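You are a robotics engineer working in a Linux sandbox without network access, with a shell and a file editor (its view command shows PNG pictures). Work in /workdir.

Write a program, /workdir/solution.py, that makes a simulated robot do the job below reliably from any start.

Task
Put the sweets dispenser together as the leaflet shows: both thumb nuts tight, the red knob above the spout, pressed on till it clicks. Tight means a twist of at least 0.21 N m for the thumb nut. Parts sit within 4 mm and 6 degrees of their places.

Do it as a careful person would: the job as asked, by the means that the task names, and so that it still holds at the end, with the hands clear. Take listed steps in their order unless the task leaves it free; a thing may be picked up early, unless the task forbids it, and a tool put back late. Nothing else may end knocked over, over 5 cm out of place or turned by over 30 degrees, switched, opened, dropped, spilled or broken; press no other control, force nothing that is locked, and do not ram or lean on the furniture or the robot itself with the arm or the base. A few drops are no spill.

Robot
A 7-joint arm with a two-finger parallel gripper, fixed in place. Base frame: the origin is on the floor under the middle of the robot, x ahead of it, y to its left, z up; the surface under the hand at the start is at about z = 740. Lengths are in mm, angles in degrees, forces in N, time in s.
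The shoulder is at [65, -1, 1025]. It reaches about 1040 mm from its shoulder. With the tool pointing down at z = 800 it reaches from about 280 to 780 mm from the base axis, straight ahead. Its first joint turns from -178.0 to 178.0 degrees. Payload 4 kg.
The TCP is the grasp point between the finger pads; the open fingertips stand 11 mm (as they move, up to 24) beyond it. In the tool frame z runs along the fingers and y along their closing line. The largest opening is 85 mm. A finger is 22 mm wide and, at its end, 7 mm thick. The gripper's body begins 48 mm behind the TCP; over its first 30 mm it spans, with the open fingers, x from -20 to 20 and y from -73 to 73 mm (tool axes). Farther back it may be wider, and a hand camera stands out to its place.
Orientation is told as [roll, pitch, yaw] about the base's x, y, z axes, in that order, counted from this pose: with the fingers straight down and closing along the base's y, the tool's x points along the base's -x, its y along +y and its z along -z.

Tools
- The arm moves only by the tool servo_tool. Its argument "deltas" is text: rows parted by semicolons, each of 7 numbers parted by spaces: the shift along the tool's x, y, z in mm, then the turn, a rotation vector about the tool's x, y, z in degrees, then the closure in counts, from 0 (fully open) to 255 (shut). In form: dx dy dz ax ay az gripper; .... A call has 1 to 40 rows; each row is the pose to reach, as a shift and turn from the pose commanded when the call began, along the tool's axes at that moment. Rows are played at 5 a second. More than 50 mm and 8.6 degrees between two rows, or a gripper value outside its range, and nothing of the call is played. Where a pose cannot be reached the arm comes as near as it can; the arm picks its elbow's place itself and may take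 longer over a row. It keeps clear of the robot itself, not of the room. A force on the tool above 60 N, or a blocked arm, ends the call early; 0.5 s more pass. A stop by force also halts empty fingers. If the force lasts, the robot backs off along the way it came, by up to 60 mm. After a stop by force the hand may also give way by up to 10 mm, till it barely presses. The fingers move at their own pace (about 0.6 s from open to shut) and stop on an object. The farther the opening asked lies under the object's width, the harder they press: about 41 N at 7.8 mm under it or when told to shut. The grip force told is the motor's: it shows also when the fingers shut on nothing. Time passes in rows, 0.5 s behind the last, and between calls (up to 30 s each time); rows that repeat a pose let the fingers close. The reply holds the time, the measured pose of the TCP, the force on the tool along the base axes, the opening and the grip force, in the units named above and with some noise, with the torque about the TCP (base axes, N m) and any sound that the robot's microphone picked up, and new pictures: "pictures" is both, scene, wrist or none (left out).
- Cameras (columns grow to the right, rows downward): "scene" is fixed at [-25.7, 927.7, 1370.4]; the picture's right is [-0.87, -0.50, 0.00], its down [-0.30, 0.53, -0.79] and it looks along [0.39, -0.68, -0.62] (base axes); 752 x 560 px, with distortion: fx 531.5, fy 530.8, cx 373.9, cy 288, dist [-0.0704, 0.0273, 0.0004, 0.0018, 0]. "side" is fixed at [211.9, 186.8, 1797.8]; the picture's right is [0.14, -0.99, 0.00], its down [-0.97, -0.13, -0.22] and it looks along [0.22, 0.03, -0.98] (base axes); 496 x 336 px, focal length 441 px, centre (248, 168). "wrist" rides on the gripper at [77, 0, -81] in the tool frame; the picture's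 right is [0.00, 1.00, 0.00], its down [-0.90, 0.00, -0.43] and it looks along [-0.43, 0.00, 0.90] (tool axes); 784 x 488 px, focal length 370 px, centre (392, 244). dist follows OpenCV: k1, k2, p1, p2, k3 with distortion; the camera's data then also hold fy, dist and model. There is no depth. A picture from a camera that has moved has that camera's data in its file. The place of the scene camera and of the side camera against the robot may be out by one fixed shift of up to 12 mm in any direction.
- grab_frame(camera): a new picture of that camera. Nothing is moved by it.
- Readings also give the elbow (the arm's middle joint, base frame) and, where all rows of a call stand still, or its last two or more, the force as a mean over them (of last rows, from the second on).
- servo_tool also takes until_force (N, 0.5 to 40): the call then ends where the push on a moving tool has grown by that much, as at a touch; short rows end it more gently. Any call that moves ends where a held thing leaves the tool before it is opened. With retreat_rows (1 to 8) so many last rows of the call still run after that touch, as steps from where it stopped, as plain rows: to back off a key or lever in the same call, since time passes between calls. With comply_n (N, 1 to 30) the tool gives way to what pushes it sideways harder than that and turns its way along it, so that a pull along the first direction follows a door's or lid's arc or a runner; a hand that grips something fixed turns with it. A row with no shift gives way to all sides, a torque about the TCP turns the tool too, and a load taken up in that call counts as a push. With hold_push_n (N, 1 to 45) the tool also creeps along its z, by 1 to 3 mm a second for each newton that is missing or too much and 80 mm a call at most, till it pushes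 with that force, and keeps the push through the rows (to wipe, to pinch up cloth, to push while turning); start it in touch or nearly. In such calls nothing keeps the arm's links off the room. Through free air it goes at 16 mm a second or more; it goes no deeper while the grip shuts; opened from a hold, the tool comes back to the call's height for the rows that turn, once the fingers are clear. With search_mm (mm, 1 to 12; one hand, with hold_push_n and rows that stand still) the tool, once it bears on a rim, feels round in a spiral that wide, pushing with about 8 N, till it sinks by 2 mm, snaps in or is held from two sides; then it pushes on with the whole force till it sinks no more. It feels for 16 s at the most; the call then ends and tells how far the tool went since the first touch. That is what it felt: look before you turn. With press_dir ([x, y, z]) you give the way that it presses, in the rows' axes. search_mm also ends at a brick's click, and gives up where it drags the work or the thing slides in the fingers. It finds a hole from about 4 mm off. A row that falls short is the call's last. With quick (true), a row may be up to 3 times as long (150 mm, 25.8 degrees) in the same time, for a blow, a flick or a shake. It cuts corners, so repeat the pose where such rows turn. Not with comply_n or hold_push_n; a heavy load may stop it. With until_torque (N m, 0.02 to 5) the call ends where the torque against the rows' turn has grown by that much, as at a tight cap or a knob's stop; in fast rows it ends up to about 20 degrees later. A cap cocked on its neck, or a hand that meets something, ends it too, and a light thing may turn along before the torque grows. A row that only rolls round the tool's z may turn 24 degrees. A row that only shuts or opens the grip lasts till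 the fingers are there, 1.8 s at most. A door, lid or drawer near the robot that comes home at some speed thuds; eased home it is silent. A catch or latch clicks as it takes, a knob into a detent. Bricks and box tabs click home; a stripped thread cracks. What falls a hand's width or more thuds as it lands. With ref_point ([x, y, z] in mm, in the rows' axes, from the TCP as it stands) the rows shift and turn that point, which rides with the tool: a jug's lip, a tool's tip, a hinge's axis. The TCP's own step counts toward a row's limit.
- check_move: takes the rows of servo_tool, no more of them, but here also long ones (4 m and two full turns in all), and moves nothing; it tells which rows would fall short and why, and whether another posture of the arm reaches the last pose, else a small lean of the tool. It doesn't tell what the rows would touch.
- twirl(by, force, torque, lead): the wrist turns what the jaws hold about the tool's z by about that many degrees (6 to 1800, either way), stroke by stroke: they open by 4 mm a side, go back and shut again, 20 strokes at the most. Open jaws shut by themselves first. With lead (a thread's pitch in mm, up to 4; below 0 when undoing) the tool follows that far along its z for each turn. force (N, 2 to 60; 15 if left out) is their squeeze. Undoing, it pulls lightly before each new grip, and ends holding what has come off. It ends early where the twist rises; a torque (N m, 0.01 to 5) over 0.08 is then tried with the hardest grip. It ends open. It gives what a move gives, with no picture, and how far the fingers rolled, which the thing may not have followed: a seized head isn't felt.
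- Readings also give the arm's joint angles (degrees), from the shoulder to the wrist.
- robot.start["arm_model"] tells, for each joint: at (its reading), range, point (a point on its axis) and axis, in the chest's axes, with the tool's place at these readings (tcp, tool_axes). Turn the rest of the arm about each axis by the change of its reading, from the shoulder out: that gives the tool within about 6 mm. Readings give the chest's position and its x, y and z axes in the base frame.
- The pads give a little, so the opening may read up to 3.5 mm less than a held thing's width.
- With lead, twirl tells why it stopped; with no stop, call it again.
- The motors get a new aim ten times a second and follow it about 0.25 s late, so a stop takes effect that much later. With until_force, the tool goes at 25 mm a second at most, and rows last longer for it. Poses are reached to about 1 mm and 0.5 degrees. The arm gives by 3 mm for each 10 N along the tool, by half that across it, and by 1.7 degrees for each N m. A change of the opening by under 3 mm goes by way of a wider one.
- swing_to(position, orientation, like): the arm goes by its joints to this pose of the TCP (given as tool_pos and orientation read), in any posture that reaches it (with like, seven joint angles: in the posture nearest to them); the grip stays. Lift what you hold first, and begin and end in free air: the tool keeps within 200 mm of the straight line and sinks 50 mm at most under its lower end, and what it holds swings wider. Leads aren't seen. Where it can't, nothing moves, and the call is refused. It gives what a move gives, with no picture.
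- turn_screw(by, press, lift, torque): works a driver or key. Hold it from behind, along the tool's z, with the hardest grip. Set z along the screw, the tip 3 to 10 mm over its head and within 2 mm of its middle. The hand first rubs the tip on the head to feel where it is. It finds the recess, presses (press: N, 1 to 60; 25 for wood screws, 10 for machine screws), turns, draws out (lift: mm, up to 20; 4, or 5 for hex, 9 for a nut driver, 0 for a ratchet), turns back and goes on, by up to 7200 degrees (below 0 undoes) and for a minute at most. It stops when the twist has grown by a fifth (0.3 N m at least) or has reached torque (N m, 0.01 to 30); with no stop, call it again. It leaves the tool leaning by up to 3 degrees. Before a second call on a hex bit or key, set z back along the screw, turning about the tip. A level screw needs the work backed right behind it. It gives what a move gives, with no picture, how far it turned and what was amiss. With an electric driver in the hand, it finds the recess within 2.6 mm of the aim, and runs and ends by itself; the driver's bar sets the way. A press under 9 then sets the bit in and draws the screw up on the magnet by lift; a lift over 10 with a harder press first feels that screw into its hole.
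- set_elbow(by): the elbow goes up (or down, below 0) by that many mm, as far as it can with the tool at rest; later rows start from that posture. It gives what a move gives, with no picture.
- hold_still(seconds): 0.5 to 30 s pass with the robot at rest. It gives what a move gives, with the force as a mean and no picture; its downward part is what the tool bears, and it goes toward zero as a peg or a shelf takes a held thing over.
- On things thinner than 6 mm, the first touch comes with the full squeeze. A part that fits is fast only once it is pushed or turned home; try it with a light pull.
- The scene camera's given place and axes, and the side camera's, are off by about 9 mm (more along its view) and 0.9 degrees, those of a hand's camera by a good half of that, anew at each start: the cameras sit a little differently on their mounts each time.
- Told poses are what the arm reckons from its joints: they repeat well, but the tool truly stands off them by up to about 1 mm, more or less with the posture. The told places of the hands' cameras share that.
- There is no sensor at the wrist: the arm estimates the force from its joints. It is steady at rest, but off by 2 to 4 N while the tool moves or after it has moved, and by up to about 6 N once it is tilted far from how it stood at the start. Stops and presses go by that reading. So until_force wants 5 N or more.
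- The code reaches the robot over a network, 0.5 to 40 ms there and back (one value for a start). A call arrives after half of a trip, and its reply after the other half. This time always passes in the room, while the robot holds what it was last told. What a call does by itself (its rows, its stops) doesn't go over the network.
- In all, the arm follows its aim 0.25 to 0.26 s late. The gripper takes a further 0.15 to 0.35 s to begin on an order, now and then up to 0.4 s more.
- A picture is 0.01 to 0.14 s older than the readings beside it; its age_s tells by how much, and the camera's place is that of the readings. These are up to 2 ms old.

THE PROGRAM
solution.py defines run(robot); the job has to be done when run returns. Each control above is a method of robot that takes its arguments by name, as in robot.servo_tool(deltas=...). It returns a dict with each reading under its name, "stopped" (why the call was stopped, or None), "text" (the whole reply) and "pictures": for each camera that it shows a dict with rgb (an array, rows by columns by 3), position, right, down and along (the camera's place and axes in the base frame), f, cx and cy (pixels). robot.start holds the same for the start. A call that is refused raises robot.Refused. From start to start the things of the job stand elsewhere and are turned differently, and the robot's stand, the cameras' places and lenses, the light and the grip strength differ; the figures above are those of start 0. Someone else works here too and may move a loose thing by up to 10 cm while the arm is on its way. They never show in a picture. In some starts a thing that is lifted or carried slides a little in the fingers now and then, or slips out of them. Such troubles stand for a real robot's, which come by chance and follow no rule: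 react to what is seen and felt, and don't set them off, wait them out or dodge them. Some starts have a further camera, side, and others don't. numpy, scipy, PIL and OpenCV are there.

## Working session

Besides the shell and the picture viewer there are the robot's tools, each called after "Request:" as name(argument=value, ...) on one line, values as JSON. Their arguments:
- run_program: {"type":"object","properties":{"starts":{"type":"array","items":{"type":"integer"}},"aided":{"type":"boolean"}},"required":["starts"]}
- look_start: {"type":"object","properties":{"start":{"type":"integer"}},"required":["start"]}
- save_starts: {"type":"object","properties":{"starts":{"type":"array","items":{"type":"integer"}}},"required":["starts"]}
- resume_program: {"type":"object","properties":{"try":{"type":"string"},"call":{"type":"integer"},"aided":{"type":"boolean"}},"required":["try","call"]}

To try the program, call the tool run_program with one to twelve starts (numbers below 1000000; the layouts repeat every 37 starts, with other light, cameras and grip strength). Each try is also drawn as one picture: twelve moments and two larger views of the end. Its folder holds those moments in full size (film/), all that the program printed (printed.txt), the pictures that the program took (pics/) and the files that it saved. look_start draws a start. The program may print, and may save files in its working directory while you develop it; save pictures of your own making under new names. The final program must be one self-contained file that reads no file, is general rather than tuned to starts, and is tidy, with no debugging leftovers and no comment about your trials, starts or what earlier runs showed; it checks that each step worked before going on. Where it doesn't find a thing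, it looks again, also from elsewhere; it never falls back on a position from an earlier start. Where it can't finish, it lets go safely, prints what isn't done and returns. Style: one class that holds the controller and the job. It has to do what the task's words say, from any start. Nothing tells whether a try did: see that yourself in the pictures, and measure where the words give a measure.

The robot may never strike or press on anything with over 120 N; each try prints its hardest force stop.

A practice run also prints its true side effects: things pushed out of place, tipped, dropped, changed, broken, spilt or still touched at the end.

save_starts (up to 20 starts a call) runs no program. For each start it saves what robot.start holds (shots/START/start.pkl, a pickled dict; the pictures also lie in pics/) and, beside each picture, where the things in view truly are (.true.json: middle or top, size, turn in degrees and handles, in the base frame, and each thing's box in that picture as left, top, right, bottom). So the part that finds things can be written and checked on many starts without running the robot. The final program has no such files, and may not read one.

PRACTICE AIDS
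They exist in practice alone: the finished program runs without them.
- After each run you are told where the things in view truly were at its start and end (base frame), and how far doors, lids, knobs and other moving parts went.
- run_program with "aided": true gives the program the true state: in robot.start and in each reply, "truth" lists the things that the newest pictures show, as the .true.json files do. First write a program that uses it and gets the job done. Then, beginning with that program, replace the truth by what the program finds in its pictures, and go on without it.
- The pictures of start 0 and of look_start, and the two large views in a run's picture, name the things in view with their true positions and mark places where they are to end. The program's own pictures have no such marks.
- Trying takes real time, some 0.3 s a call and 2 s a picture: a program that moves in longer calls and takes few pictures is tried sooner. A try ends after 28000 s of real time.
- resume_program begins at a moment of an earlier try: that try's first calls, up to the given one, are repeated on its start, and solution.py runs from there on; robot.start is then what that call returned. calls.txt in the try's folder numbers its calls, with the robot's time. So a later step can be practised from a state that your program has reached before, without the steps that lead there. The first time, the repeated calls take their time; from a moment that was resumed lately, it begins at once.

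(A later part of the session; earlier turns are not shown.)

```bash
cd /workdir; cat dev/src/p4.py dev/src/p4b.py
```

```text
    # ------------------------------------------------------------ seeing

    def look(self):
        """A new picture of the wrist camera."""
        picture = self.robot.grab_frame(camera='wrist')['pictures']['wrist']
        axes = Rotation.from_matrix(np.c_[picture['right'], picture['down'], picture['along']])
        told = pose(picture['position'], axes.as_matrix())
        self.bias += (told @ inv(CAMERA) - self.tool)[:3, 3]
        self.note(self.reply)
        image = picture['rgb'].astype(np.float32)
        image = cv2.GaussianBlur(image * (130 / np.median(image.mean(2))), (0, 0), 0.7)
        return Record(told=told, camera=told @ self.mount, image=image, tool=self.tool, hand=self.hand(),
                      focal=np.array([picture['f'], picture.get('fy', picture['f'])]),
                      centre=np.array([picture['cx'], picture['cy']]) - 0.5)

    def screens(self, view, thing):
        """What may hide a thing in a view."""
        near = [(t.shape, t.pose) for t in self.placed(thing) if t.name != 'leaflet']
        if self.held and self.held is not thing:
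            near.append((self.held.shape, view.tool @ self.hold))
        return [(view.hand, view.tool)] + near

    def fit(self, thing, frame, views, spread, reaches=(6, 4, 3, 2, 2), pivot=None, axes=np.eye(3)):
        """Fit the thing's edges to the views, from a pose that is off by about spread.

        spread holds shifts and turns about the pivot, along the axes; six more values let the
        camera's mount be fitted too.  Gives the pose and the share of edges found.
        """
        model, spread = thing.shape, np.maximum(spread, 1e-3)
        done, pivot = np.zeros(len(spread)), frame[:3, 3] if pivot is None else pivot
        for reach in reaches:
            rows, offsets, weights = [], [], []
            for view in views:
                view.camera = view.told @ self.mount
                index = visible(view, model, frame, self.screens(view, thing))
                if len(index) < 8:
                    continue
                points = apply(frame, model.points[index])
                offset, weight, change = match(view, points, model.along[index] @ frame[:3, :3].T, reach)
                rows.append(np.hstack([np.c_[change @ a, np.radians(np.cross(points - p, change)) @ a]
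                                       for p, a in ((pivot, axes),
                                                    (view.camera[:3, 3], -view.told[:3, :3]))]))
                offsets.append(offset)
                weights.append(weight)
            if not rows:
                return frame, 0.0
            rows, offsets, weights = np.vstack(rows), np.hstack(offsets), np.hstack(weights)
            step = robust_step(rows[:, :len(spread)], offsets, weights, reach / 4, spread, done)
            done += step
            frame = pose(pivot + axes @ step[:3], rot(axes @ step[3:6])) @ pose(-pivot) @ frame
            pivot = pivot + axes @ step[:3]
            if len(step) > 6:
                self.mount = shifted(self.mount, step[6:9], step[9:])
        return frame, float(np.mean((weights > 0.2) & (np.abs(offsets) < 1.2)))

    def viewpoint(self, target, distance, yaw, tilt):
        """The tool pose from which the camera sees the target; it looks straight down at tilt 25."""
        axes = rot(yaw * Z) @ rot(tilt * Y) @ DOWN
        return pose(target - axes @ apply(CAMERA, distance * Z), axes)

    def look_at(self, target, distance, spin, tilt):
        """A view of the target from about there, the camera spun so far from the far side."""
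        for spun, more, farther in product((0, -20, 20), (0, 10, -10, 20, -20), (0, 50, 120)):
            tool = self.viewpoint(target, distance + farther, bearing(target) + 180 + spin + spun,
                                  tilt + more)
            if self.attainable(tool):
                self.travel(tool)
                return [self.overview()]
        return []

    def calibrate(self):
        """Fit the stand and the camera's mount together, from views all round the stand."""
        stand, views, share = self.things['stand'], [], 0
        for spin, tilt in ((-130, 0), (-90, 20), (-45, -5), (0, 10), (45, 25), (90, -10), (130, 10)):
            views += self.look_at(apply(stand.pose, [0, -35, 50]), 290, spin, tilt)
        views.sort(key=lambda view: abs(wrap(lean_and_yaw(view.tool)[1] - 180
                                             - bearing(stand.pose[:3, 3]))))
        spread = [8, 8, 1.5, 0.1, 0.1, 3, 6, 6, 10, 0.7, 0.7, 0.7]
        for count in range(1, len(views) + 1):
            stand.pose, share = self.fit(stand, stand.pose, views[:count], spread[:6 * min(count, 2)],
                                         (16, 12, 8, 6, 4, 3, 2, 2))
        if share < 0.65 or len(views) < 4:
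            raise RuntimeError('the stand is not where it was')
        return views

    # ------------------------------------------------------------ finding

    def overview(self):
        """Look, sort the picture's colours, and add the table top in it to the known one."""
        view = self.look()
        view.colours = colours(view.image)
        seen = np.uint8(from_above(view, view.colours['green'], TABLE, 10))
        self.table |= cv2.morphologyEx(seen, cv2.MORPH_OPEN, np.ones((3, 3), np.uint8))
        if np.count_nonzero(self.table) < 100:
            raise RuntimeError('the table is not in view')
        outline = cv2.approxPolyDP(cv2.convexHull(cv2.findNonZero(self.table)), 2, True)
        hull = ConvexHull(outline[:, 0, ::-1] * 10.0 - REACH)
        lengths = norm(np.diff(hull.points[hull.simplices], axis=1)[:, 0], axis=1)
        self.edges = hull.equations
        self.walls = self.edges[(self.edges[:, 2] < -180) & (lengths > 70)]
        return view

    def survey(self, radius=600, tilt=25, spacing=28):
        """Pictures from high above, all along the table, without leaving it."""
        self.move(self.within_reach(shifted(self.tool, max(0, 1120 - self.tool[2, 3]) * Z), 715))
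        views, spots = [], {side: rot(side * Z) @ [radius, 0, TABLE] for side in range(-120, 125, 4)}
        while True:
            tools = {side: self.viewpoint(spot, 540, side + 180, tilt) for side, spot in spots.items()
                     if self.wall_room(spot[None])[0] > 170 and self.off_table(spot) < 30}
            sides = sorted(tools, key=lambda side: abs(side - bearing(self.tool[:3, 3])))
            side = next((s for s in sides if self.attainable(tools[s])), None)
            if side is None:
                return views
            self.travel(tools[side])
            views.append(self.overview())
            spots = {s: spot for s, spot in spots.items() if abs(s - side) >= spacing}

    def chart(self, thing, views, height, cell):
        """A map of the places that no view shows as bare table, and some in the thing's colour."""
        alike = [t for t in self.placed(thing)
                 if thing.colour in ('any', t.colour) or t.name in ('leaflet', 'ticket')]
        covered, coloured, count = 1, 0, 0
        for view in views:
            view.camera = view.told @ self.mount
            shown = ~np.any([silhouette(view, view.hand, view.tool, 10)]
                            + [silhouette(view, t.shape, t.pose, 2) for t in alike], 0)
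            layers = np.dstack([1 - view.colours['any'], view.colours[thing.colour], shown])
            layers = from_above(view, layers * shown[..., None], height, cell)
            covered = np.minimum(covered, 1 - layers[..., 0])
            coloured, count = coloured + layers[..., 1], count + layers[..., 2]
        values = covered * np.minimum(1, 2 * coloured / np.maximum(count, 1)) + 0.25 * (count == 0)
        corners = (cv2.convexHull(cv2.findNonZero(self.table)) * 10 / cell).astype(np.int32)
        return np.float32(values * cv2.fillConvexPoly(np.zeros(values.shape, np.uint8), corners, 1))

    def best_views(self, thing, frame, views):
        """The three views that show most of the posed thing."""
        return sorted(views, key=lambda view: -len(visible(view, thing.shape, frame,
                                                           self.screens(view, thing)))
                      / apart(view.camera, frame)[0])[:3]

    def match_on_table(self, thing, views, rests):
        """The best match for a thing that lies in one of the ways: its merit and its pose."""
        model, best = thing.shape, (0, None)
        cell = max(2.5, model.radius / 25)
        for rest in rests:
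            chart = self.chart(thing, views, outline_height(model, rest), cell)
            for score, frame in distinct(thing, footprint_matches(chart, cell, model, rest), 6):
                near = self.best_views(thing, frame, views)
                frame, share = self.fit(thing, frame, near, [10, 10, 0, 0, 0, 8], WIDE)
                if thing.fell:
                    frame, share = self.fit(thing, frame, near, [3, 3, 4, 5, 5, 5], WIDE[1:])
                best = max(best, (share + score / 2, frame), key=lambda match: match[0])
        return best

    def find(self, thing, views):
        """Search the views for a thing; True if it is found."""
        if thing.name == 'ticket' and not thing.fell:
            return self.find_ticket(thing, self.things['rest'], views)
        for lift in (0, 11) if thing.fell else (0,):
            rests = [shifted(rest, lift * Z) for rest in (thing.rests if thing.fell else [thing.usual])]
            merit, frame = self.match_on_table(thing, views, rests)
            if merit > 0.75:
                thing.pose = frame
                return True
        return False

    def find_ticket(self, ticket, rest, views):
        """The ticket stands in the slot of its rest, leaning to one side."""
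        last, ticket.pose = ticket.pose, None
        found, share = self.find(rest, views), 0
        if found:
            frames = [rest.pose @ pose(5 * Z, rot(lean * X)) for lean in (-5, 0, 5)]
            near = self.best_views(ticket, frames[1], views)
            frame, share = max((self.fit(ticket, f, near, [4, 0.7, 0.3, 3, 0, 1], WIDE[1:],
                                         axes=rest.pose[:3, :3]) for f in frames),
                               key=lambda result: result[1])
        ticket.pose = frame if share > 0.45 else last
        return share > 0.45

    def search(self, things, views):
        """Find the things in the views or, failing that, in new ones from other places."""
        for radius, tilt in ((None, None), (500, 10), (700, 30), (600, 15)):
            if radius:
                views = views[-8:] + self.survey(radius, tilt)
            things = [thing for thing in things if not self.find(thing, views)]
            if not things:
                return
        raise RuntimeError('the %s is nowhere to be seen' % things[0].name)

    def take_stock(self):
        """Find the leaflet and the stand, calibrate the camera, and find the loose things."""
        views = [self.overview(), *self.survey()]
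        self.search([self.things['leaflet'], self.things['stand']], views)
        views += self.calibrate()
        self.find(self.things['leaflet'], views)
        self.search(self.loose(), views)

    def loose(self):
        """The parts that are not yet in place, those first that are easiest to tell."""
        return sorted((t for t in self.things.values() if t.grips and not t.done),
                      key=lambda t: (t.colour == 'any', t.name == 'housing', -t.shape.radius))

    def close_views(self, target, count):
        places = ((320, 0, 25), (260, 45, 0), (260, -60, 0))
        return [view for place in places[:count] for view in self.look_at(target, *place)]

    def find_at_seat(self, thing):
        """Look whether a part is at or near its seat, straight or askew."""
        seat = self.seat(thing)
        views = self.close_views(apply(seat, thing.shape.middle), 3)
        if views:
            self.follow_stand(views, thing)
        starts = [thing.pose, seat, shifted(seat, 5 * seat[:3, 2]), seat @ thing.turns[1]]
        frame, share = max((self.fit(thing, f, views, [4, 4, 4, 6, 6, 6], WIDE) for f in starts),
                           key=lambda result: result[1])
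        if share > 0.55:
            thing.pose = frame
        return share > 0.55

    def locate(self, thing):
        """Find a part afresh from close by; if it has gone, search the whole table for it."""
        if thing.fell and norm((thing.pose - self.seat(thing))[:2, 3]) < 50 and self.find_at_seat(thing):
            return
        for _ in range(2):
            target = np.r_[apply(thing.pose, thing.shape.middle)[:2], TABLE + 15]
            if self.find(thing, self.close_views(target, 2 + thing.fell)):
                return
            views = self.survey()
            for other in self.loose():
                self.find(other, views)
            self.search([thing], views)
        raise RuntimeError('the %s cannot be made out' % thing.name)
```

```bash
cd /workdir; cat dev/src/p5.py dev/src/p6.py
```

```text
    # ------------------------------------------------------------ planning

    def price(self, tool, way, length, opening, thing):
        """What it costs to have the tool at the pose, having come that far along the way."""
        hand, others = self.hand(opening), self.placed(thing)
        if self.room_for(hand, tool, []) < 2.5:
            return math.inf
        cost = max(self.posture(shifted(tool, -back * way))[0] for back in (0, length))
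        if cost == math.inf:
            return cost
        gap = min(self.room_for(hand, shifted(tool, -back), others)
                  for back in (0 * way, length / 2 * way, length * way, 40 * tool[:3, 2]))
        return cost + 6 * max(0, 5 - gap) if gap > 0.5 else math.inf

    def cheapest(self, thing, grip, options, opening, bound=math.inf):
        """The least cost under the bound of having a thing so gripped at a pose, and that pose.

        An option is a cost of its own, a pose, and the direction and length of the way there.
        """
        best = bound, None
        options = [(cost + 0.75 * slant(-(frame @ grip.tool)[:3, 2]), frame, way, length)
                   for cost, frame, way, length in options if (frame @ grip.tool)[2, 2] < -0.3]
        for cost, frame, way, length in sorted(options, key=lambda option: option[0]):
            if cost < best[0]:
                cost += self.price(frame @ grip.tool, way, length, opening, thing)
                best = min(best, (cost, frame), key=lambda pair: pair[0])
        return best

    def plan(self, thing, grips, endings):
        """The cheapest way to take a thing to one of endings(grip), or None."""
        best, starts = Record(cost=math.inf), [thing.pose @ spin for spin in thing.turns]
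        for grip in sorted(grips, key=lambda g: g.cost + min(slant(-(s @ g.tool)[:3, 2])
                                                             for s in starts)):
            options = [(grip.cost, start, (start @ grip.tool)[:3, 2], 60) for start in starts]
            cost, start = self.cheapest(thing, grip, options, grip.opening, best.cost)
            if start is not None:
                more, goal = self.cheapest(thing, grip, endings(grip), grip.width + 8, best.cost - cost)
                if goal is not None:
                    best = Record(cost=cost + more, grip=grip, start=start, goal=goal)
        return best if best.cost < math.inf else None

    def seat(self, thing):
        """Where a part belongs, given how the thing that receives it stands."""
        base = self.things[thing.base]
        yaw = bearing(base.pose[:3, 1]) - 90
        return pose(base.pose[:3, 3], rot(yaw * Z)) @ inv(base.seat) @ thing.seat

    def plan_fitting(self, thing):
        """How to take a part straight to its seat; a nut's only grip lets the hand turn it."""
        seat, grips, turns = self.seat(thing), thing.grips, thing.turns
        if 'nut' in thing.name:
            seat, grips, turns = shifted(seat, 6 * Z), grips[:1], turns[:1]
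        endings = [(0, seat @ spin, -seat[:3, 2], thing.way_in + 25) for spin in turns]
        return self.plan(thing, grips, lambda grip: endings)

    def resting_places(self, thing, grip, spot):
        """Ways to put a gripped thing down at the spot; the more upright, the cheaper."""
        found = []
        for lean in range(-60, 61, 15):
            axes = rot(lean * Y) @ DOWN @ grip.tool[:3, :3].T
            tilt = abs(slant(axes[:, 1]) - 90) if thing.name == 'wheel' else slant(axes[:, 2])
            centred = pose(-axes @ thing.shape.middle * [1, 1, 0]
                           - (thing.shape.rim @ axes[2]).min() * Z, axes)
            found += [(6 * tilt, pose(spot, rot(yaw * Z)) @ centred, -Z, 40) for yaw in range(0, 360, 45)]
        return found

    def free_spot(self, thing):
        """The spot on the table, at a handy distance, with the most room round it."""
        others = np.vstack([apply(t.pose, t.shape.rim) for t in self.placed(thing)])

        def merit(spot):
            gap = norm((others - spot)[:, :2], axis=1).min() - thing.shape.radius
            return (min(gap, 110) - 0.25 * abs(norm(spot[:2]) - 540)
                    - 0.05 * norm(spot - thing.pose[:3, 3]))

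        spots = [rot(side * Z) @ [radius, 0, TABLE]
                 for side in range(-180, 180, 4) for radius in range(425, 700, 25)]
        return max((spot for spot in spots if self.off_table(spot) < -130), key=merit)

    # ------------------------------------------------------------ handling

    def place_again(self, thing, spread, reaches):
        """Look, and fit a thing that lies still; it has to be where it was thought to be."""
        yaw = 0 if len(thing.turns) == 12 and abs(thing.pose[2, 2]) > 0.9 else spread
        frame, share = self.fit(thing, thing.pose, [self.look()], [spread, spread, 0, 0, 0, yaw], reaches)
        if share < 0.5:
            raise RuntimeError('the %s is not where it was' % thing.name)
        thing.pose = frame

    def pick(self, thing, plan):
        grip, thing.pose = plan.grip, plan.start
        tool = thing.pose @ grip.tool
        self.fingers(grip.opening)
        hovers = [tool @ pose(-back * Z) for back in (110, 85, 60)]
        self.travel(next(t for t in hovers if self.posture(t)[0] < math.inf), [tool])
        self.place_again(thing, 5, WIDE)
        self.feel(thing.pose @ grip.tool @ pose(-28 * Z), 10, 5)
        self.place_again(thing, 2, NARROW)
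        tool = thing.pose @ grip.tool
        self.move(tool @ pose(-28 * Z), exact=True)
        if not self.feel(tool, 10, 3) and apart(self.tool, tool)[0] > 3:
            raise RuntimeError('the fingers met something on their way to the %s' % thing.name)
        self.move(tool, exact=True)
        self.grip, self.least = grip, max(0.7, grip.width - 5)
        self.fingers(0)
        if not self.least < self.opening < grip.width + 5:
            raise RuntimeError('the fingers missed the %s' % thing.name)
        self.place_again(thing, 2, NARROW)
        self.held, self.hold = thing, inv(self.tool) @ thing.pose
        self.move(self.within_reach(shifted(self.tool, 30 * Z), 728))

    def inspect(self, view, slide):
        """Find how the held thing sits in the fingers: it may have slid or swung between them."""
        thing, closing = self.held, view.tool[:3, 1]
        across = unit(np.cross(closing, Z))
        sideways = {'knob': slide, 'left nut': 0.2, 'right nut': 0.2}.get(thing.name, 1)
        frame, share = self.fit(thing, view.tool @ self.hold, [view], [sideways, 0.7, slide, 0.7, 3, 0.7],
                                (14, 10, 8, 6, 4, 3, 2, 2),
                                apply(view.tool, (fingertip(self.opening) - 6) * Z),
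                                np.c_[across, closing, np.cross(across, closing)])
        self.hold = inv(view.tool) @ frame
        return share

    def follow_stand(self, views, thing):
        """Fit the stand, with all that is on it, and then the thing that is to receive the part."""
        stand, base = self.things['stand'], self.things[thing.base]
        frame, share = self.fit(stand, stand.pose, views, [1.5, 1.5, 0, 0, 0, 0.5], NARROW)
        if share > 0.5:
            change = frame @ inv(stand.pose)
            for other in self.placed():
                if other.done or other is stand:
                    other.pose = change @ other.pose
        if base is not stand:
            frame, share = self.fit(base, base.pose, views, [0.7, 0.7, 0, 0, 0, 0.7], NARROW[1:])
            if share > 0.5:
                base.pose = frame

    def carry(self, frame, exact=False):
        return self.move(frame @ inv(self.hold), exact)

    def seat_tool(self, spin, back):
        """The tool pose that has the held part so far short of its seat."""
        return self.seat(self.held) @ pose(back * Z) @ spin @ inv(self.hold)

    def shortfall(self):
        return (inv(self.seat(self.held)) @ self.tool @ self.hold)[2, 3]

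    def offer(self, spin):
        """Line the held part up with its seat, and feel its way in till it meets something."""
        thing = self.held
        self.move(self.seat_tool(spin, thing.way_in + 10))
        view = self.look()
        self.inspect(view, 1.5)
        self.follow_stand([view], thing)
        self.move(self.seat_tool(spin, thing.way_in + 4), exact=True)
        return not self.feel(self.seat_tool(spin, -7), 7, 1.5)

    def release(self):
        thing, self.held = self.held, None
        thing.pose, thing.fell = self.tool @ self.hold, True
        self.fingers(self.grip.width + 8)
        self.move(self.within_reach(self.tool @ pose(-55 * Z), 728))

    def set_down(self):
        """Put the held thing down on a free spot of the table."""
        thing, grip = self.held, Record(tool=inv(self.hold))
        places = self.resting_places(thing, grip, self.free_spot(thing))
        goal = self.cheapest(thing, grip, places, self.grip.width + 8)[1]
        if goal is None:
            raise RuntimeError('there is no place to put the %s down' % thing.name)
        self.travel(shifted(goal, 30 * Z) @ grip.tool, [goal @ grip.tool])
        self.feel(shifted(goal, -12 * Z) @ grip.tool, 6, 2)
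        self.release()
        thing.fell = slant(thing.pose[:3, 2]) > 8

    def back_off(self):
        """After a setback: put down what is held, or open the fingers and draw them back."""
        if self.held:
            self.move(self.tool @ pose(self.hold[:3, 2] * self.way_out()))
            self.set_down()
        elif self.tool[2, 3] < 1100:
            self.fingers(max(self.opening, self.grip.width) + 8)
            self.move(self.within_reach(self.tool @ pose(-50 * Z), 728))

    def way_out(self):
        """How far the held part has to go back to be free of its seat."""
        place = (inv(self.seat(self.held)) @ self.tool @ self.hold)[:3, 3]
        return max(0, self.held.way_in + 20 - place[2]) if norm(place[:2]) < 20 else 0

    # ------------------------------------------------------------ the job

    def insert(self, thing, spin):
        """Lower the held part into its seat and let it go."""
        for _ in range(4):
            if self.offer(spin) and self.shortfall() < np.clip(0.35 * thing.way_in, 2.8, 6):
                return self.release()
        raise RuntimeError('the %s does not go into its seat' % thing.name)

    def press_on(self, knob, spin):
        """Push the held knob onto the shaft till it clicks, and let it go."""
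        self.sounds = ''
        for _ in range(4):
            self.offer(spin)
            for force in (12, 20, 30):
                if 'snap' not in self.sounds and self.shortfall() < 12:
                    self.feel(self.seat_tool(spin, -12), force, 1)
            if 'snap' in self.sounds:
                knob.fast = True
                return self.release()
        raise RuntimeError('the knob does not click')

    def start_thread(self, nut):
        """Set the held nut on its stud, and turn it till a light pull finds it caught."""
        for _ in range(4):
            if self.offer(turn(STROKE * Z)):
                axis = pose((self.tool @ self.hold)[:3, 3])
                self.play([axis @ turn(-angle * Z) @ inv(axis) @ self.tool
                           for angle in np.linspace(0, 2 * STROKE, 10)[1:]])
                if not self.feel(shifted(self.tool, 7 * Z), 8, 0.7):
                    self.move(shifted(self.tool, -2 * Z))
                    self.held, nut.pose, nut.fell = None, self.tool @ self.hold, True
                    return self.fingers(33)
        raise RuntimeError('the %s does not catch on its stud' % nut.name)

    def tighten(self, nut):
        """Run a caught nut down in short strokes, which the hopper leaves room for, and tighten it."""
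        def rolled(angle):
            return shifted(self.seat(nut) @ nut.grips[0].tool, 2 * Z, angle * Z)

        shut, wide = [round(255 * (1 - opening / OPEN)) for opening in (23, 33)]
        angles = np.linspace(STROKE, -STROKE, 4)
        self.move(rolled(STROKE), exact=True)
        for _ in range(6):
            self.play([rolled(a) for a in (*angles, *angles[::-1])] * 5, ([shut] * 4 + [wide] * 4) * 5)
        stops = 0
        for _ in range(25):
            self.move(rolled(30))
            reply = self.note(self.robot.twirl(by=60, force=15, torque=TIGHT, lead=1))
            stops = stops + 1 if 'twist' in (reply['stopped'] or '') else 0
            if stops == 2:
                break
        nut.fast = stops == 2
        self.move(rolled(0))
        self.move(shifted(self.tool, 55 * Z))

    def seated(self, thing):
        shift, angle = mismatch(thing, thing.pose, self.seat(thing))
        return shift < 3.5 and (slant(thing.pose[:3, :3].T @ self.seat(thing)[:3, 2]) < 5
                                if len(thing.turns) > 6 else angle < 5 or thing.name == 'wheel')

    def confirm(self, thing):
        """Look at a part that has just been let go; True if it sits in its place."""
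        view = self.look()
        self.follow_stand([view], thing)
        start = self.seat(thing) if 'nut' in thing.name else thing.pose
        frame, share = self.fit(thing, start, [view], [2, 2, 1.5, 2, 2, 2], NARROW)
        if share > 0.5:
            thing.pose = frame
        return share > 0.5 and self.seated(thing)

    def attempt(self, thing):
        """Take the next step towards having the part in its place; True once it is there."""
        self.locate(thing)
        if self.seated(thing) and thing.fast:
            return True
        plan = self.plan_fitting(thing)
        if plan is None:
            spot = self.free_spot(thing)
            plan = self.plan(thing, thing.grips, lambda grip: self.resting_places(thing, grip, spot))
            if plan is None:
                raise RuntimeError('the %s cannot be gripped where it lies' % thing.name)
            self.pick(thing, plan)
            self.set_down()
            return False
        spin = turn(STROKE * Z) if 'nut' in thing.name else inv(self.seat(thing)) @ plan.goal
        self.pick(thing, plan)
        self.travel(self.seat_tool(spin, thing.way_in + 30), [self.seat_tool(spin, 0)])
        self.inspect(self.look(), 3)
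        if 'nut' in thing.name:
            self.start_thread(thing)
            self.tighten(thing)
        elif thing.name == 'knob':
            self.press_on(thing, spin)
        else:
            self.insert(thing, spin)
        return self.confirm(thing) and thing.fast

    def install(self, thing):
        for _ in range(10):
            try:
                if self.attempt(thing):
                    seat = self.seat(thing)
                    thing.pose = min((thing.pose @ spin for spin in thing.turns),
                                     key=lambda frame: apart(frame, seat)[1])
                    thing.done = True
                    return print('The %s is in place.' % thing.name)
            except RuntimeError as setback:
                print('Setback: %s.' % setback)
                self.back_off()
        raise RuntimeError('the %s does not get into its place' % thing.name)

    def assemble(self):
        parts = [thing for thing in self.things.values() if thing.grips]
        try:
            self.take_stock()
            for thing in parts:
                self.install(thing)
        except (RuntimeError, self.robot.Refused) as reason:
            print('Stopped, as %s. Not in place: %s.'
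                  % (reason, ', '.join(thing.name for thing in parts if not thing.done)))
        self.move(self.within_reach(shifted(self.tool, max(0, 1120 - self.tool[2, 3]) * Z), 715))


def run(robot):
    Assembler(robot).assemble()
```

```bash
cd /workdir; cat dev/build.py dev/m11.py dev/harness.py dev/ld.py dev/crop.py dev/t7.py dev/t10.py; ls runs | tail -20; du -sh runs; df -h /workdir
```

```text
import sys,glob,pickle,zlib,base64
# build.py [main.py [mark.pkl]]
src=''.join(open(f).read() for f in sorted(glob.glob('/workdir/dev/src/p*.py')))
open('/workdir/dev/core.py','w').write(src+open('/workdir/dev/harness.py').read())
if len(sys.argv)>1 and sys.argv[1]=='final': open('/workdir/solution.py','w').write(src)
elif len(sys.argv)>1:
    st='None'
    if len(sys.argv)>2:
        raw=open(sys.argv[2],'rb').read(); st=repr(base64.b64encode(zlib.compress(raw)).decode()); print('resume call',pickle.loads(raw)['n'])
    open('/workdir/solution.py','w').write(src+open('/workdir/dev/harness.py').read()+'\nSTATE='+st+'\n'+open(sys.argv[1]).read())
class Job(Dev):
    quiet=True; told=set()
    def fit(s,thing,frame,views,*a,**k):
        new,share=Assembler.fit(s,thing,frame,views,*a,**k); who=sys._getframe(1).f_code.co_name
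        if who in('place_again','inspect','follow_stand','confirm'): s.show(who,views[-1],thing,share,new,frame,a,k)
        return new,share
    def overview(s):
        v=super().overview(); s.dump('over',v,table=s.table); cv2.imwrite('v%03d_over.jpg'%s.shots,v.rgb[::-1,::-1,::-1]); v.n=s.shots
        for t in v.truth or []:
            n,P=true_pose(t); T=[x for x in s.things.values() if n in x.name and x.pose is not None and x is not s.held]
            if T:
                d=min(norm(apply(x.pose,x.shape.middle)[:2]-t['centre'][:2]) for x in T)
                if d>20 and (n,tuple(t['centre'])) not in s.told: s.told.add((n,tuple(t['centre']))); print('  TRUTH moved',n,t['centre'],t['yaw'],t['tilt'],round(d))
        return v
    def match_on_table(s,thing,views,rests):
        m,f=super().match_on_table(thing,views,rests); e=''
        if f is not None:
            c=apply(f,thing.shape.middle); T=[t for v in views for t in v.truth or [] if NAMES[t['name']] in thing.name]
            e='at %s up %s yaw %.0f'%(c.round(0),f[2,:3].round(2),bearing(f[:3,1])-90)
            if T: t=min(T,key=lambda t:norm(c-t['centre'])); e+=' err %s tyaw %s tilt %s'%((c-t['centre']).round(0),t['yaw'],t['tilt'])
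        print('  find',thing.name,'v%s'%[v.n for v in views][-3:],'%.2f'%m,e); return m,f
    def calibrate(s):
        V=super().calibrate(); print('cal',len(V),s.mount[:3,3].round(1)); return V
    def plan(s,thing,*a):
        t=time.process_time(); p=super().plan(thing,*a)
        print('  plan',thing.name,p and '%d (grip %d w%.0f, %d, %d)'%(p.cost,p.grip.cost,p.grip.width,slant(-(p.start@p.grip.tool)[:3,2]),slant(-(p.goal@p.grip.tool)[:3,2])),'cpu %.0f'%(time.process_time()-t)); return p
    def offer(s,spin):
        r=super().offer(spin); print('  offer',r,'short %.1f'%s.shortfall(),s.reply['force']); return r
    def seated(s,thing):
        r=super().seated(thing); d=inv(s.seat(thing))@thing.pose
        if norm(d[:3,3])<30: print('  seated',r,d[:3,3].round(1),np.round(mismatch(thing,thing.pose,s.seat(thing)),1))
        return r
    def attempt(s,thing):
        s.mark(thing.name+str(s.robot.n)); return super().attempt(thing)
    def back_off(s):
        print('  at t',s.reply['t'],'call',s.robot.n,'tool',s.tool[:3,3].round(0),'open',s.opening); return super().back_off()
def run(robot):
    a=Job(robot,STATE)
    if STATE: a.take_stock=lambda:None; inst=a.install; a.install=lambda t: t.done or inst(t)
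    out=sys.stdout; sys.stdout=open('log.txt','w',buffering=1)
    try: a.assemble()
    finally:
        sys.stdout.close(); sys.stdout=out
        L=open('log.txt').read().split('\n'); print('placed',sum(t.done for t in a.things.values()),[l for l in L if l.startswith(('Setback','Stopped'))][:12])


# ======================================================= dev harness
import sys, pickle, time
np.set_printoptions(suppress=True)
import time, base64, zlib
NAMES={'catch dish':'dish','wheel housing':'housing','paddle wheel':'wheel','sweets hopper':'hopper','hopper baffle':'baffle','hopper lid':'lid','sweets ticket':'ticket','dispenser knob':'knob','dispenser stand':'stand','ticket rest':'rest','leaflet':'leaflet','thumb nut':'nut'}
def true_pose(t):
    n=NAMES[t['name']]; R=rot(t['yaw']*Z); p=np.array(t['centre'],float); p[2]=TABLE
    if n=='stand': p+=R@[0,44,0]
    if n=='wheel': p+=R@[0,9.8,18.7]; R=R@rot(30*Y)
    if n=='ticket': p[2]+=5
    return n,pose(p,R)
def draw(view,items,scale=1):
    im=np.clip(view.image,0,255).astype(np.uint8)
    if scale!=1: im=cv2.resize(im,None,fx=scale,fy=scale,interpolation=cv2.INTER_CUBIC)
    for (model,frame,screens),col in zip(items,[(255,0,255)]+[(0,255,255)]*20):
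        for u in (project(view,apply(frame,model.points[visible(view,model,frame,screens)]))+.5)*scale-.5:
            cv2.circle(im,tuple(np.round(u*16).astype(int)),10,col,-1,cv2.LINE_AA,4)
    return im
class Proxy:
    def __init__(s,r): s.r=r; s.n=0; s.start=r.start; s.Refused=r.Refused; s.truth=r.start.get('truth'); s.pic=None
    def __getattr__(s,k):
        f=getattr(s.r,k)
        def g(**a):
            s.n+=1; r=f(**a)
            if r.get('pictures'): s.truth=r.get('truth'); s.pic=r['pictures'].get('wrist')
            if r.get('stopped') and 'as much as was asked' not in r['stopped']: print('   [%d %s stopped: %s]'%(s.n,k,r['stopped'][:200]))
            if 'out of reach' in r['text']: print('   [%d out of reach]'%s.n)
            if 'would fall short' in r: print('   [%d check: %s]'%(s.n,r['would fall short'][:160]))
            if k=='swing_to': print('   [%d swing]'%s.n)
            for key in r:
                if 'sound' in key or 'heard' in key: print('   [%d %s: %s]'%(s.n,key,r[key]))
            return r
        return g
class Dev(Assembler):
    def __init__(s,robot,state=None):
        s.shots=0; s.bias=np.zeros(3)
        if state is None: super().__init__(Proxy(robot))
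        else:
            d=pickle.loads(zlib.decompress(base64.b64decode(state))); s.robot=Proxy(robot); s.robot.n=d.pop('n')
            s.things=catalogue(); held=d.pop('held')
            for k,v in d.pop('things').items(): vars(s.things[k]).update(v)
            vars(s).update(d); s.held=held and s.things[held]
            if 'tool_pos' in robot.start: s.note(robot.start)
    def mark(s,name,extra=None):
        d={k:v for k,v in vars(s).items() if k not in('robot','things','held','reply')}
        d.update(n=s.robot.n,held=s.held and s.held.name,extra=extra,things={k:{a:b for a,b in vars(t).items() if a in('pose','done','fell','fast')} for k,t in s.things.items()})
        pickle.dump(d,open('mark_%s.pkl'%name.replace(' ','_'),'wb')); print('== mark',name,'call',s.robot.n,'t',s.reply.get('t'),'cpu %.0f'%time.process_time())
    def look(s):
        v=super().look(); v.truth=s.robot.truth; v.opening=s.opening; v.rgb=s.robot.pic['rgb']; return v
    def dump(s,tag,view,**more):
        s.shots+=1
        d={k:v for k,v in vars(view).items() if k in('told','camera','tool','focal','centre','truth','opening','rgb')}
        d.update(more,mount=s.mount,held=s.held and s.held.name,hold=s.hold,poses={k:t.pose for k,t in s.things.items()})
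        pickle.dump(d,open('v%03d_%s.pkl'%(s.shots,tag.replace(' ','_')),'wb'))
    quiet=False
    def fit(s,thing,frame,views,*a,**k):
        new,share=super().fit(thing,frame,views,*a,**k)
        if not s.quiet: s.show(sys._getframe(1).f_code.co_name,views[-1],thing,share,new,frame,a,k)
        return new,share
    def show(s,tag,view,thing,share,frame=None,old=None,a=None,k=None):
        if frame is None: frame=old=view.tool@s.hold if thing is s.held else thing.pose
        s.dump(tag+'_'+thing.name,view,frame=frame,name=thing.name,old=old,args=a,kw=k)
        items=[(thing.shape,frame,s.screens(view,thing))]+[(t.shape,t.pose,s.screens(view,t)) for t in s.placed(thing) if t.name=='stand' and 0]
        cv2.imwrite('v%03d_%s_%s.jpg'%(s.shots,tag,thing.name.replace(' ','_')),draw(view,items)[::-1,::-1,::-1])
        err=''
        for t in view.truth or []:
            n,P=true_pose(t)
            if n in thing.name:
                c=apply(frame,(thing.shape.rim.min(0)+thing.shape.rim.max(0))/2)
                if norm(c-t['centre'])<30: err=' err %s yaw %.1f tilt %s'%((c-t['centre']).round(1),wrap(bearing(frame[:3,1])-90-t['yaw'],180 if len(thing.turns)<12 else 30),t['tilt'])
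        print('  v%03d %s %s %.2f d %s %s%s'%(s.shots,tag,thing.name,share,(frame-old)[:3,3].round(1),rotvec(frame[:3,:3]@old[:3,:3].T).round(1),err))
    def from_truth(s,truth):
        for t in truth:
            n,P=true_pose(t)
            if n=='nut': n='left nut' if s.things['left nut'].pose is None or apart(s.things['left nut'].pose,P)[0]<5 else 'right nut'
            s.things[n].pose=P
    def refind(s,thing):
        s.fingers(80); s.move(s.within_reach(shifted(s.tool,60*Z),720))
        p=thing.pose[:3,3]*[1,1,0]+TABLE*Z; old=thing.pose; thing.pose=None
        s.travel(s.within_reach(s.viewpoint(p,480,bearing(p)+180,25),710))
        T=[t for t in s.look().truth if NAMES[t['name']] in thing.name]
        t=min(T,key=lambda t:norm(np.array(t['centre'])[:2]-p[:2])+3*abs(t['centre'][2]-750)); print('  refound',t)
        thing.pose=true_pose(t)[1]
    def retry(s,name,job):
        for k in range(4):
            try: return job()
            except LookupError as e:
                print('  !!',e,'t',s.reply['t']); s.refind(s.things[name])
        raise RuntimeError('gave up')
from core import *
import glob,os
class R: 
    start=pickle.load(open('/workdir/shots/0/start.pkl','rb')); Refused=Exception
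A=Dev(R())
def loadv(f):
    d=pickle.load(open(f,'rb')); v=Record(**d); im=d['rgb'].astype(np.float32)
    v.image=cv2.GaussianBlur(im*(130/np.median(im.mean(2))),(0,0),.7); v.hand=hand_shape(round(d['opening'])); v.file=os.path.basename(f)
    return v
def setup(v):
    A.mount=v.mount; A.held=v.held and A.things[v.held]; A.hold=v.hold; A.tool=v.tool; A.opening=v.opening
    for k,p in v.poses.items(): A.things[k].pose=p
def sheet(ims,out='/workdir/dev/m.png',cols=2):
    h=max(i.shape[0] for i in ims); w=max(i.shape[1] for i in ims)
    ims=[np.pad(i,((0,h-i.shape[0]),(0,w-i.shape[1]),(0,0))) for i in ims]
    while len(ims)%cols: ims.append(ims[0]*0)
    cv2.imwrite(out,np.vstack([np.hstack(ims[i:i+cols]) for i in range(0,len(ims),cols)])[...,::-1])
def label(im,t):
    im=np.ascontiguousarray(im); cv2.putText(im,t,(4,16),0,.55,(255,255,0),1,cv2.LINE_AA); return im
from ld import *
# crop.py folder scale n n n ... : crops round the fitted thing
ims=[]; sc=float(sys.argv[2]); h=int(200/sc)
for n in sys.argv[3:]:
    v=loadv(glob.glob('/workdir/runs/%s/v%03d_*.pkl'%(sys.argv[1],int(n)))[0]); setup(v); th=A.things[v.name]
    u=project(v,apply(v.frame,th.shape.middle)).astype(int)
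    im=draw(v,[(th.shape,v.frame,A.screens(v,th))],sc); im=np.pad(im,((200,200),(200,200),(0,0))); u=(u*sc).astype(int)
    ims.append(label(im[max(u[1],0):u[1]+400,max(u[0],0):u[0]+400][::-1,::-1],v.file[:-4]))
sheet(ims,cols=4)
from ld import *
A.quiet=True
for s in map(int,sys.argv[1:]):
    V=[loadv(f) for f in sorted(glob.glob(f'/workdir/runs/030_start{s}/v*.pkl'))]
    for t in A.things.values(): t.pose=None
    A.table*=0; A.mount=np.eye(4)
    for v in V: A.look=lambda: v; A.overview()
    T=[true_pose(t) for v in V for t in v.truth]; t0=time.process_time()
    print('start',s)
    for n in ('leaflet','stand','hopper','lid','baffle','wheel','knob','left nut','right nut','dish','housing','rest'):
        th=A.things[n]; ok=A.find(th,V,[th.usual])
        def err(f): return min([mismatch(th,f,P) for k,P in T if k in n],default=(-1,-1))
        print('  %-9s %d'%(n,ok),' | '.join('%.2f %.2f e%3.0f %3.0f'%(sh,sc,*err(f)) for m,sh,f,sc in sorted(A.results,key=lambda r:-r[0])[:3]))
        if n=='stand':
            th.pose,sh=A.fit(th,th.pose,V,[8,8,1.5,.1,.1,3,6,6,10,.7,.7,.7],(8,6,4,3,3,2,2)); print('    cal %.2f'%sh,A.mount[:3,3].round(1),np.round(err(th.pose),1))
    print('  cpu %.0f'%(time.process_time()-t0))
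from ld import *
v=loadv(glob.glob('/workdir/runs/031_start0/v086*.pkl')[0]); setup(v)
o=loadv(glob.glob('/workdir/runs/031_start0/v083*.pkl')[0]); A.table=o.table; A.look=lambda:o; A.overview()
for n in ('dish','housing','wheel','hopper','left nut','right nut'): A.things[n].done=True
k=A.things['knob']; k.pose=v.frame; p=A.plan_fitting(k)
A.held=k; A.hold=inv(v.tool)@k.pose; A.tool=shifted(v.tool,30*Z); A.opening=33
print('walls',A.walls.round(2)); c,j=A.posture(A.tool); print('pick',c,j.round(0)); A.joints=j
spin=inv(A.seat(k))@p.goal; goal=A.seat_tool(spin,49); print('goal',goal[:3,3].round(0),A.posture(goal))
print('cam dir in knob',(inv(A.hold)@CAMERA)[:3,3].round(0))
for height in np.arange(950,1350,40):
    up,over=[A.within_reach(shifted(t,max(0,height-t[2,3])*Z),700) for t in (A.tool,goal)]
    (c1,first),(c2,last)=A.posture(up),A.posture(over)
    def room_(a,b):
        P,R,_,_=A.forward(np.linspace(a,b,25)); r=[A.room_at(pose(x,y)) for x,y in zip(P,R)]; i=np.argmin(r); return round(r[i]),P[i].round(0)
    print(height,round(c1,0),round(c2,0),first is not None and first.round(0),last is not None and last.round(0),first is not None and last is not None and room_(first,last))
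029_start16
029_start2
029_start5
029_start7
030_start10
030_start11
030_start13
030_start16
030_start2
030_start20
030_start22
030_start27
030_start33
030_start34
030_start35
030_start5
031_start0
031_start13
031_start22
031_start27
2.0G	runs
Filesystem      Size  Used Avail Use% Mounted on
/dev/vda        252G  3.5G   78G   5% /
```

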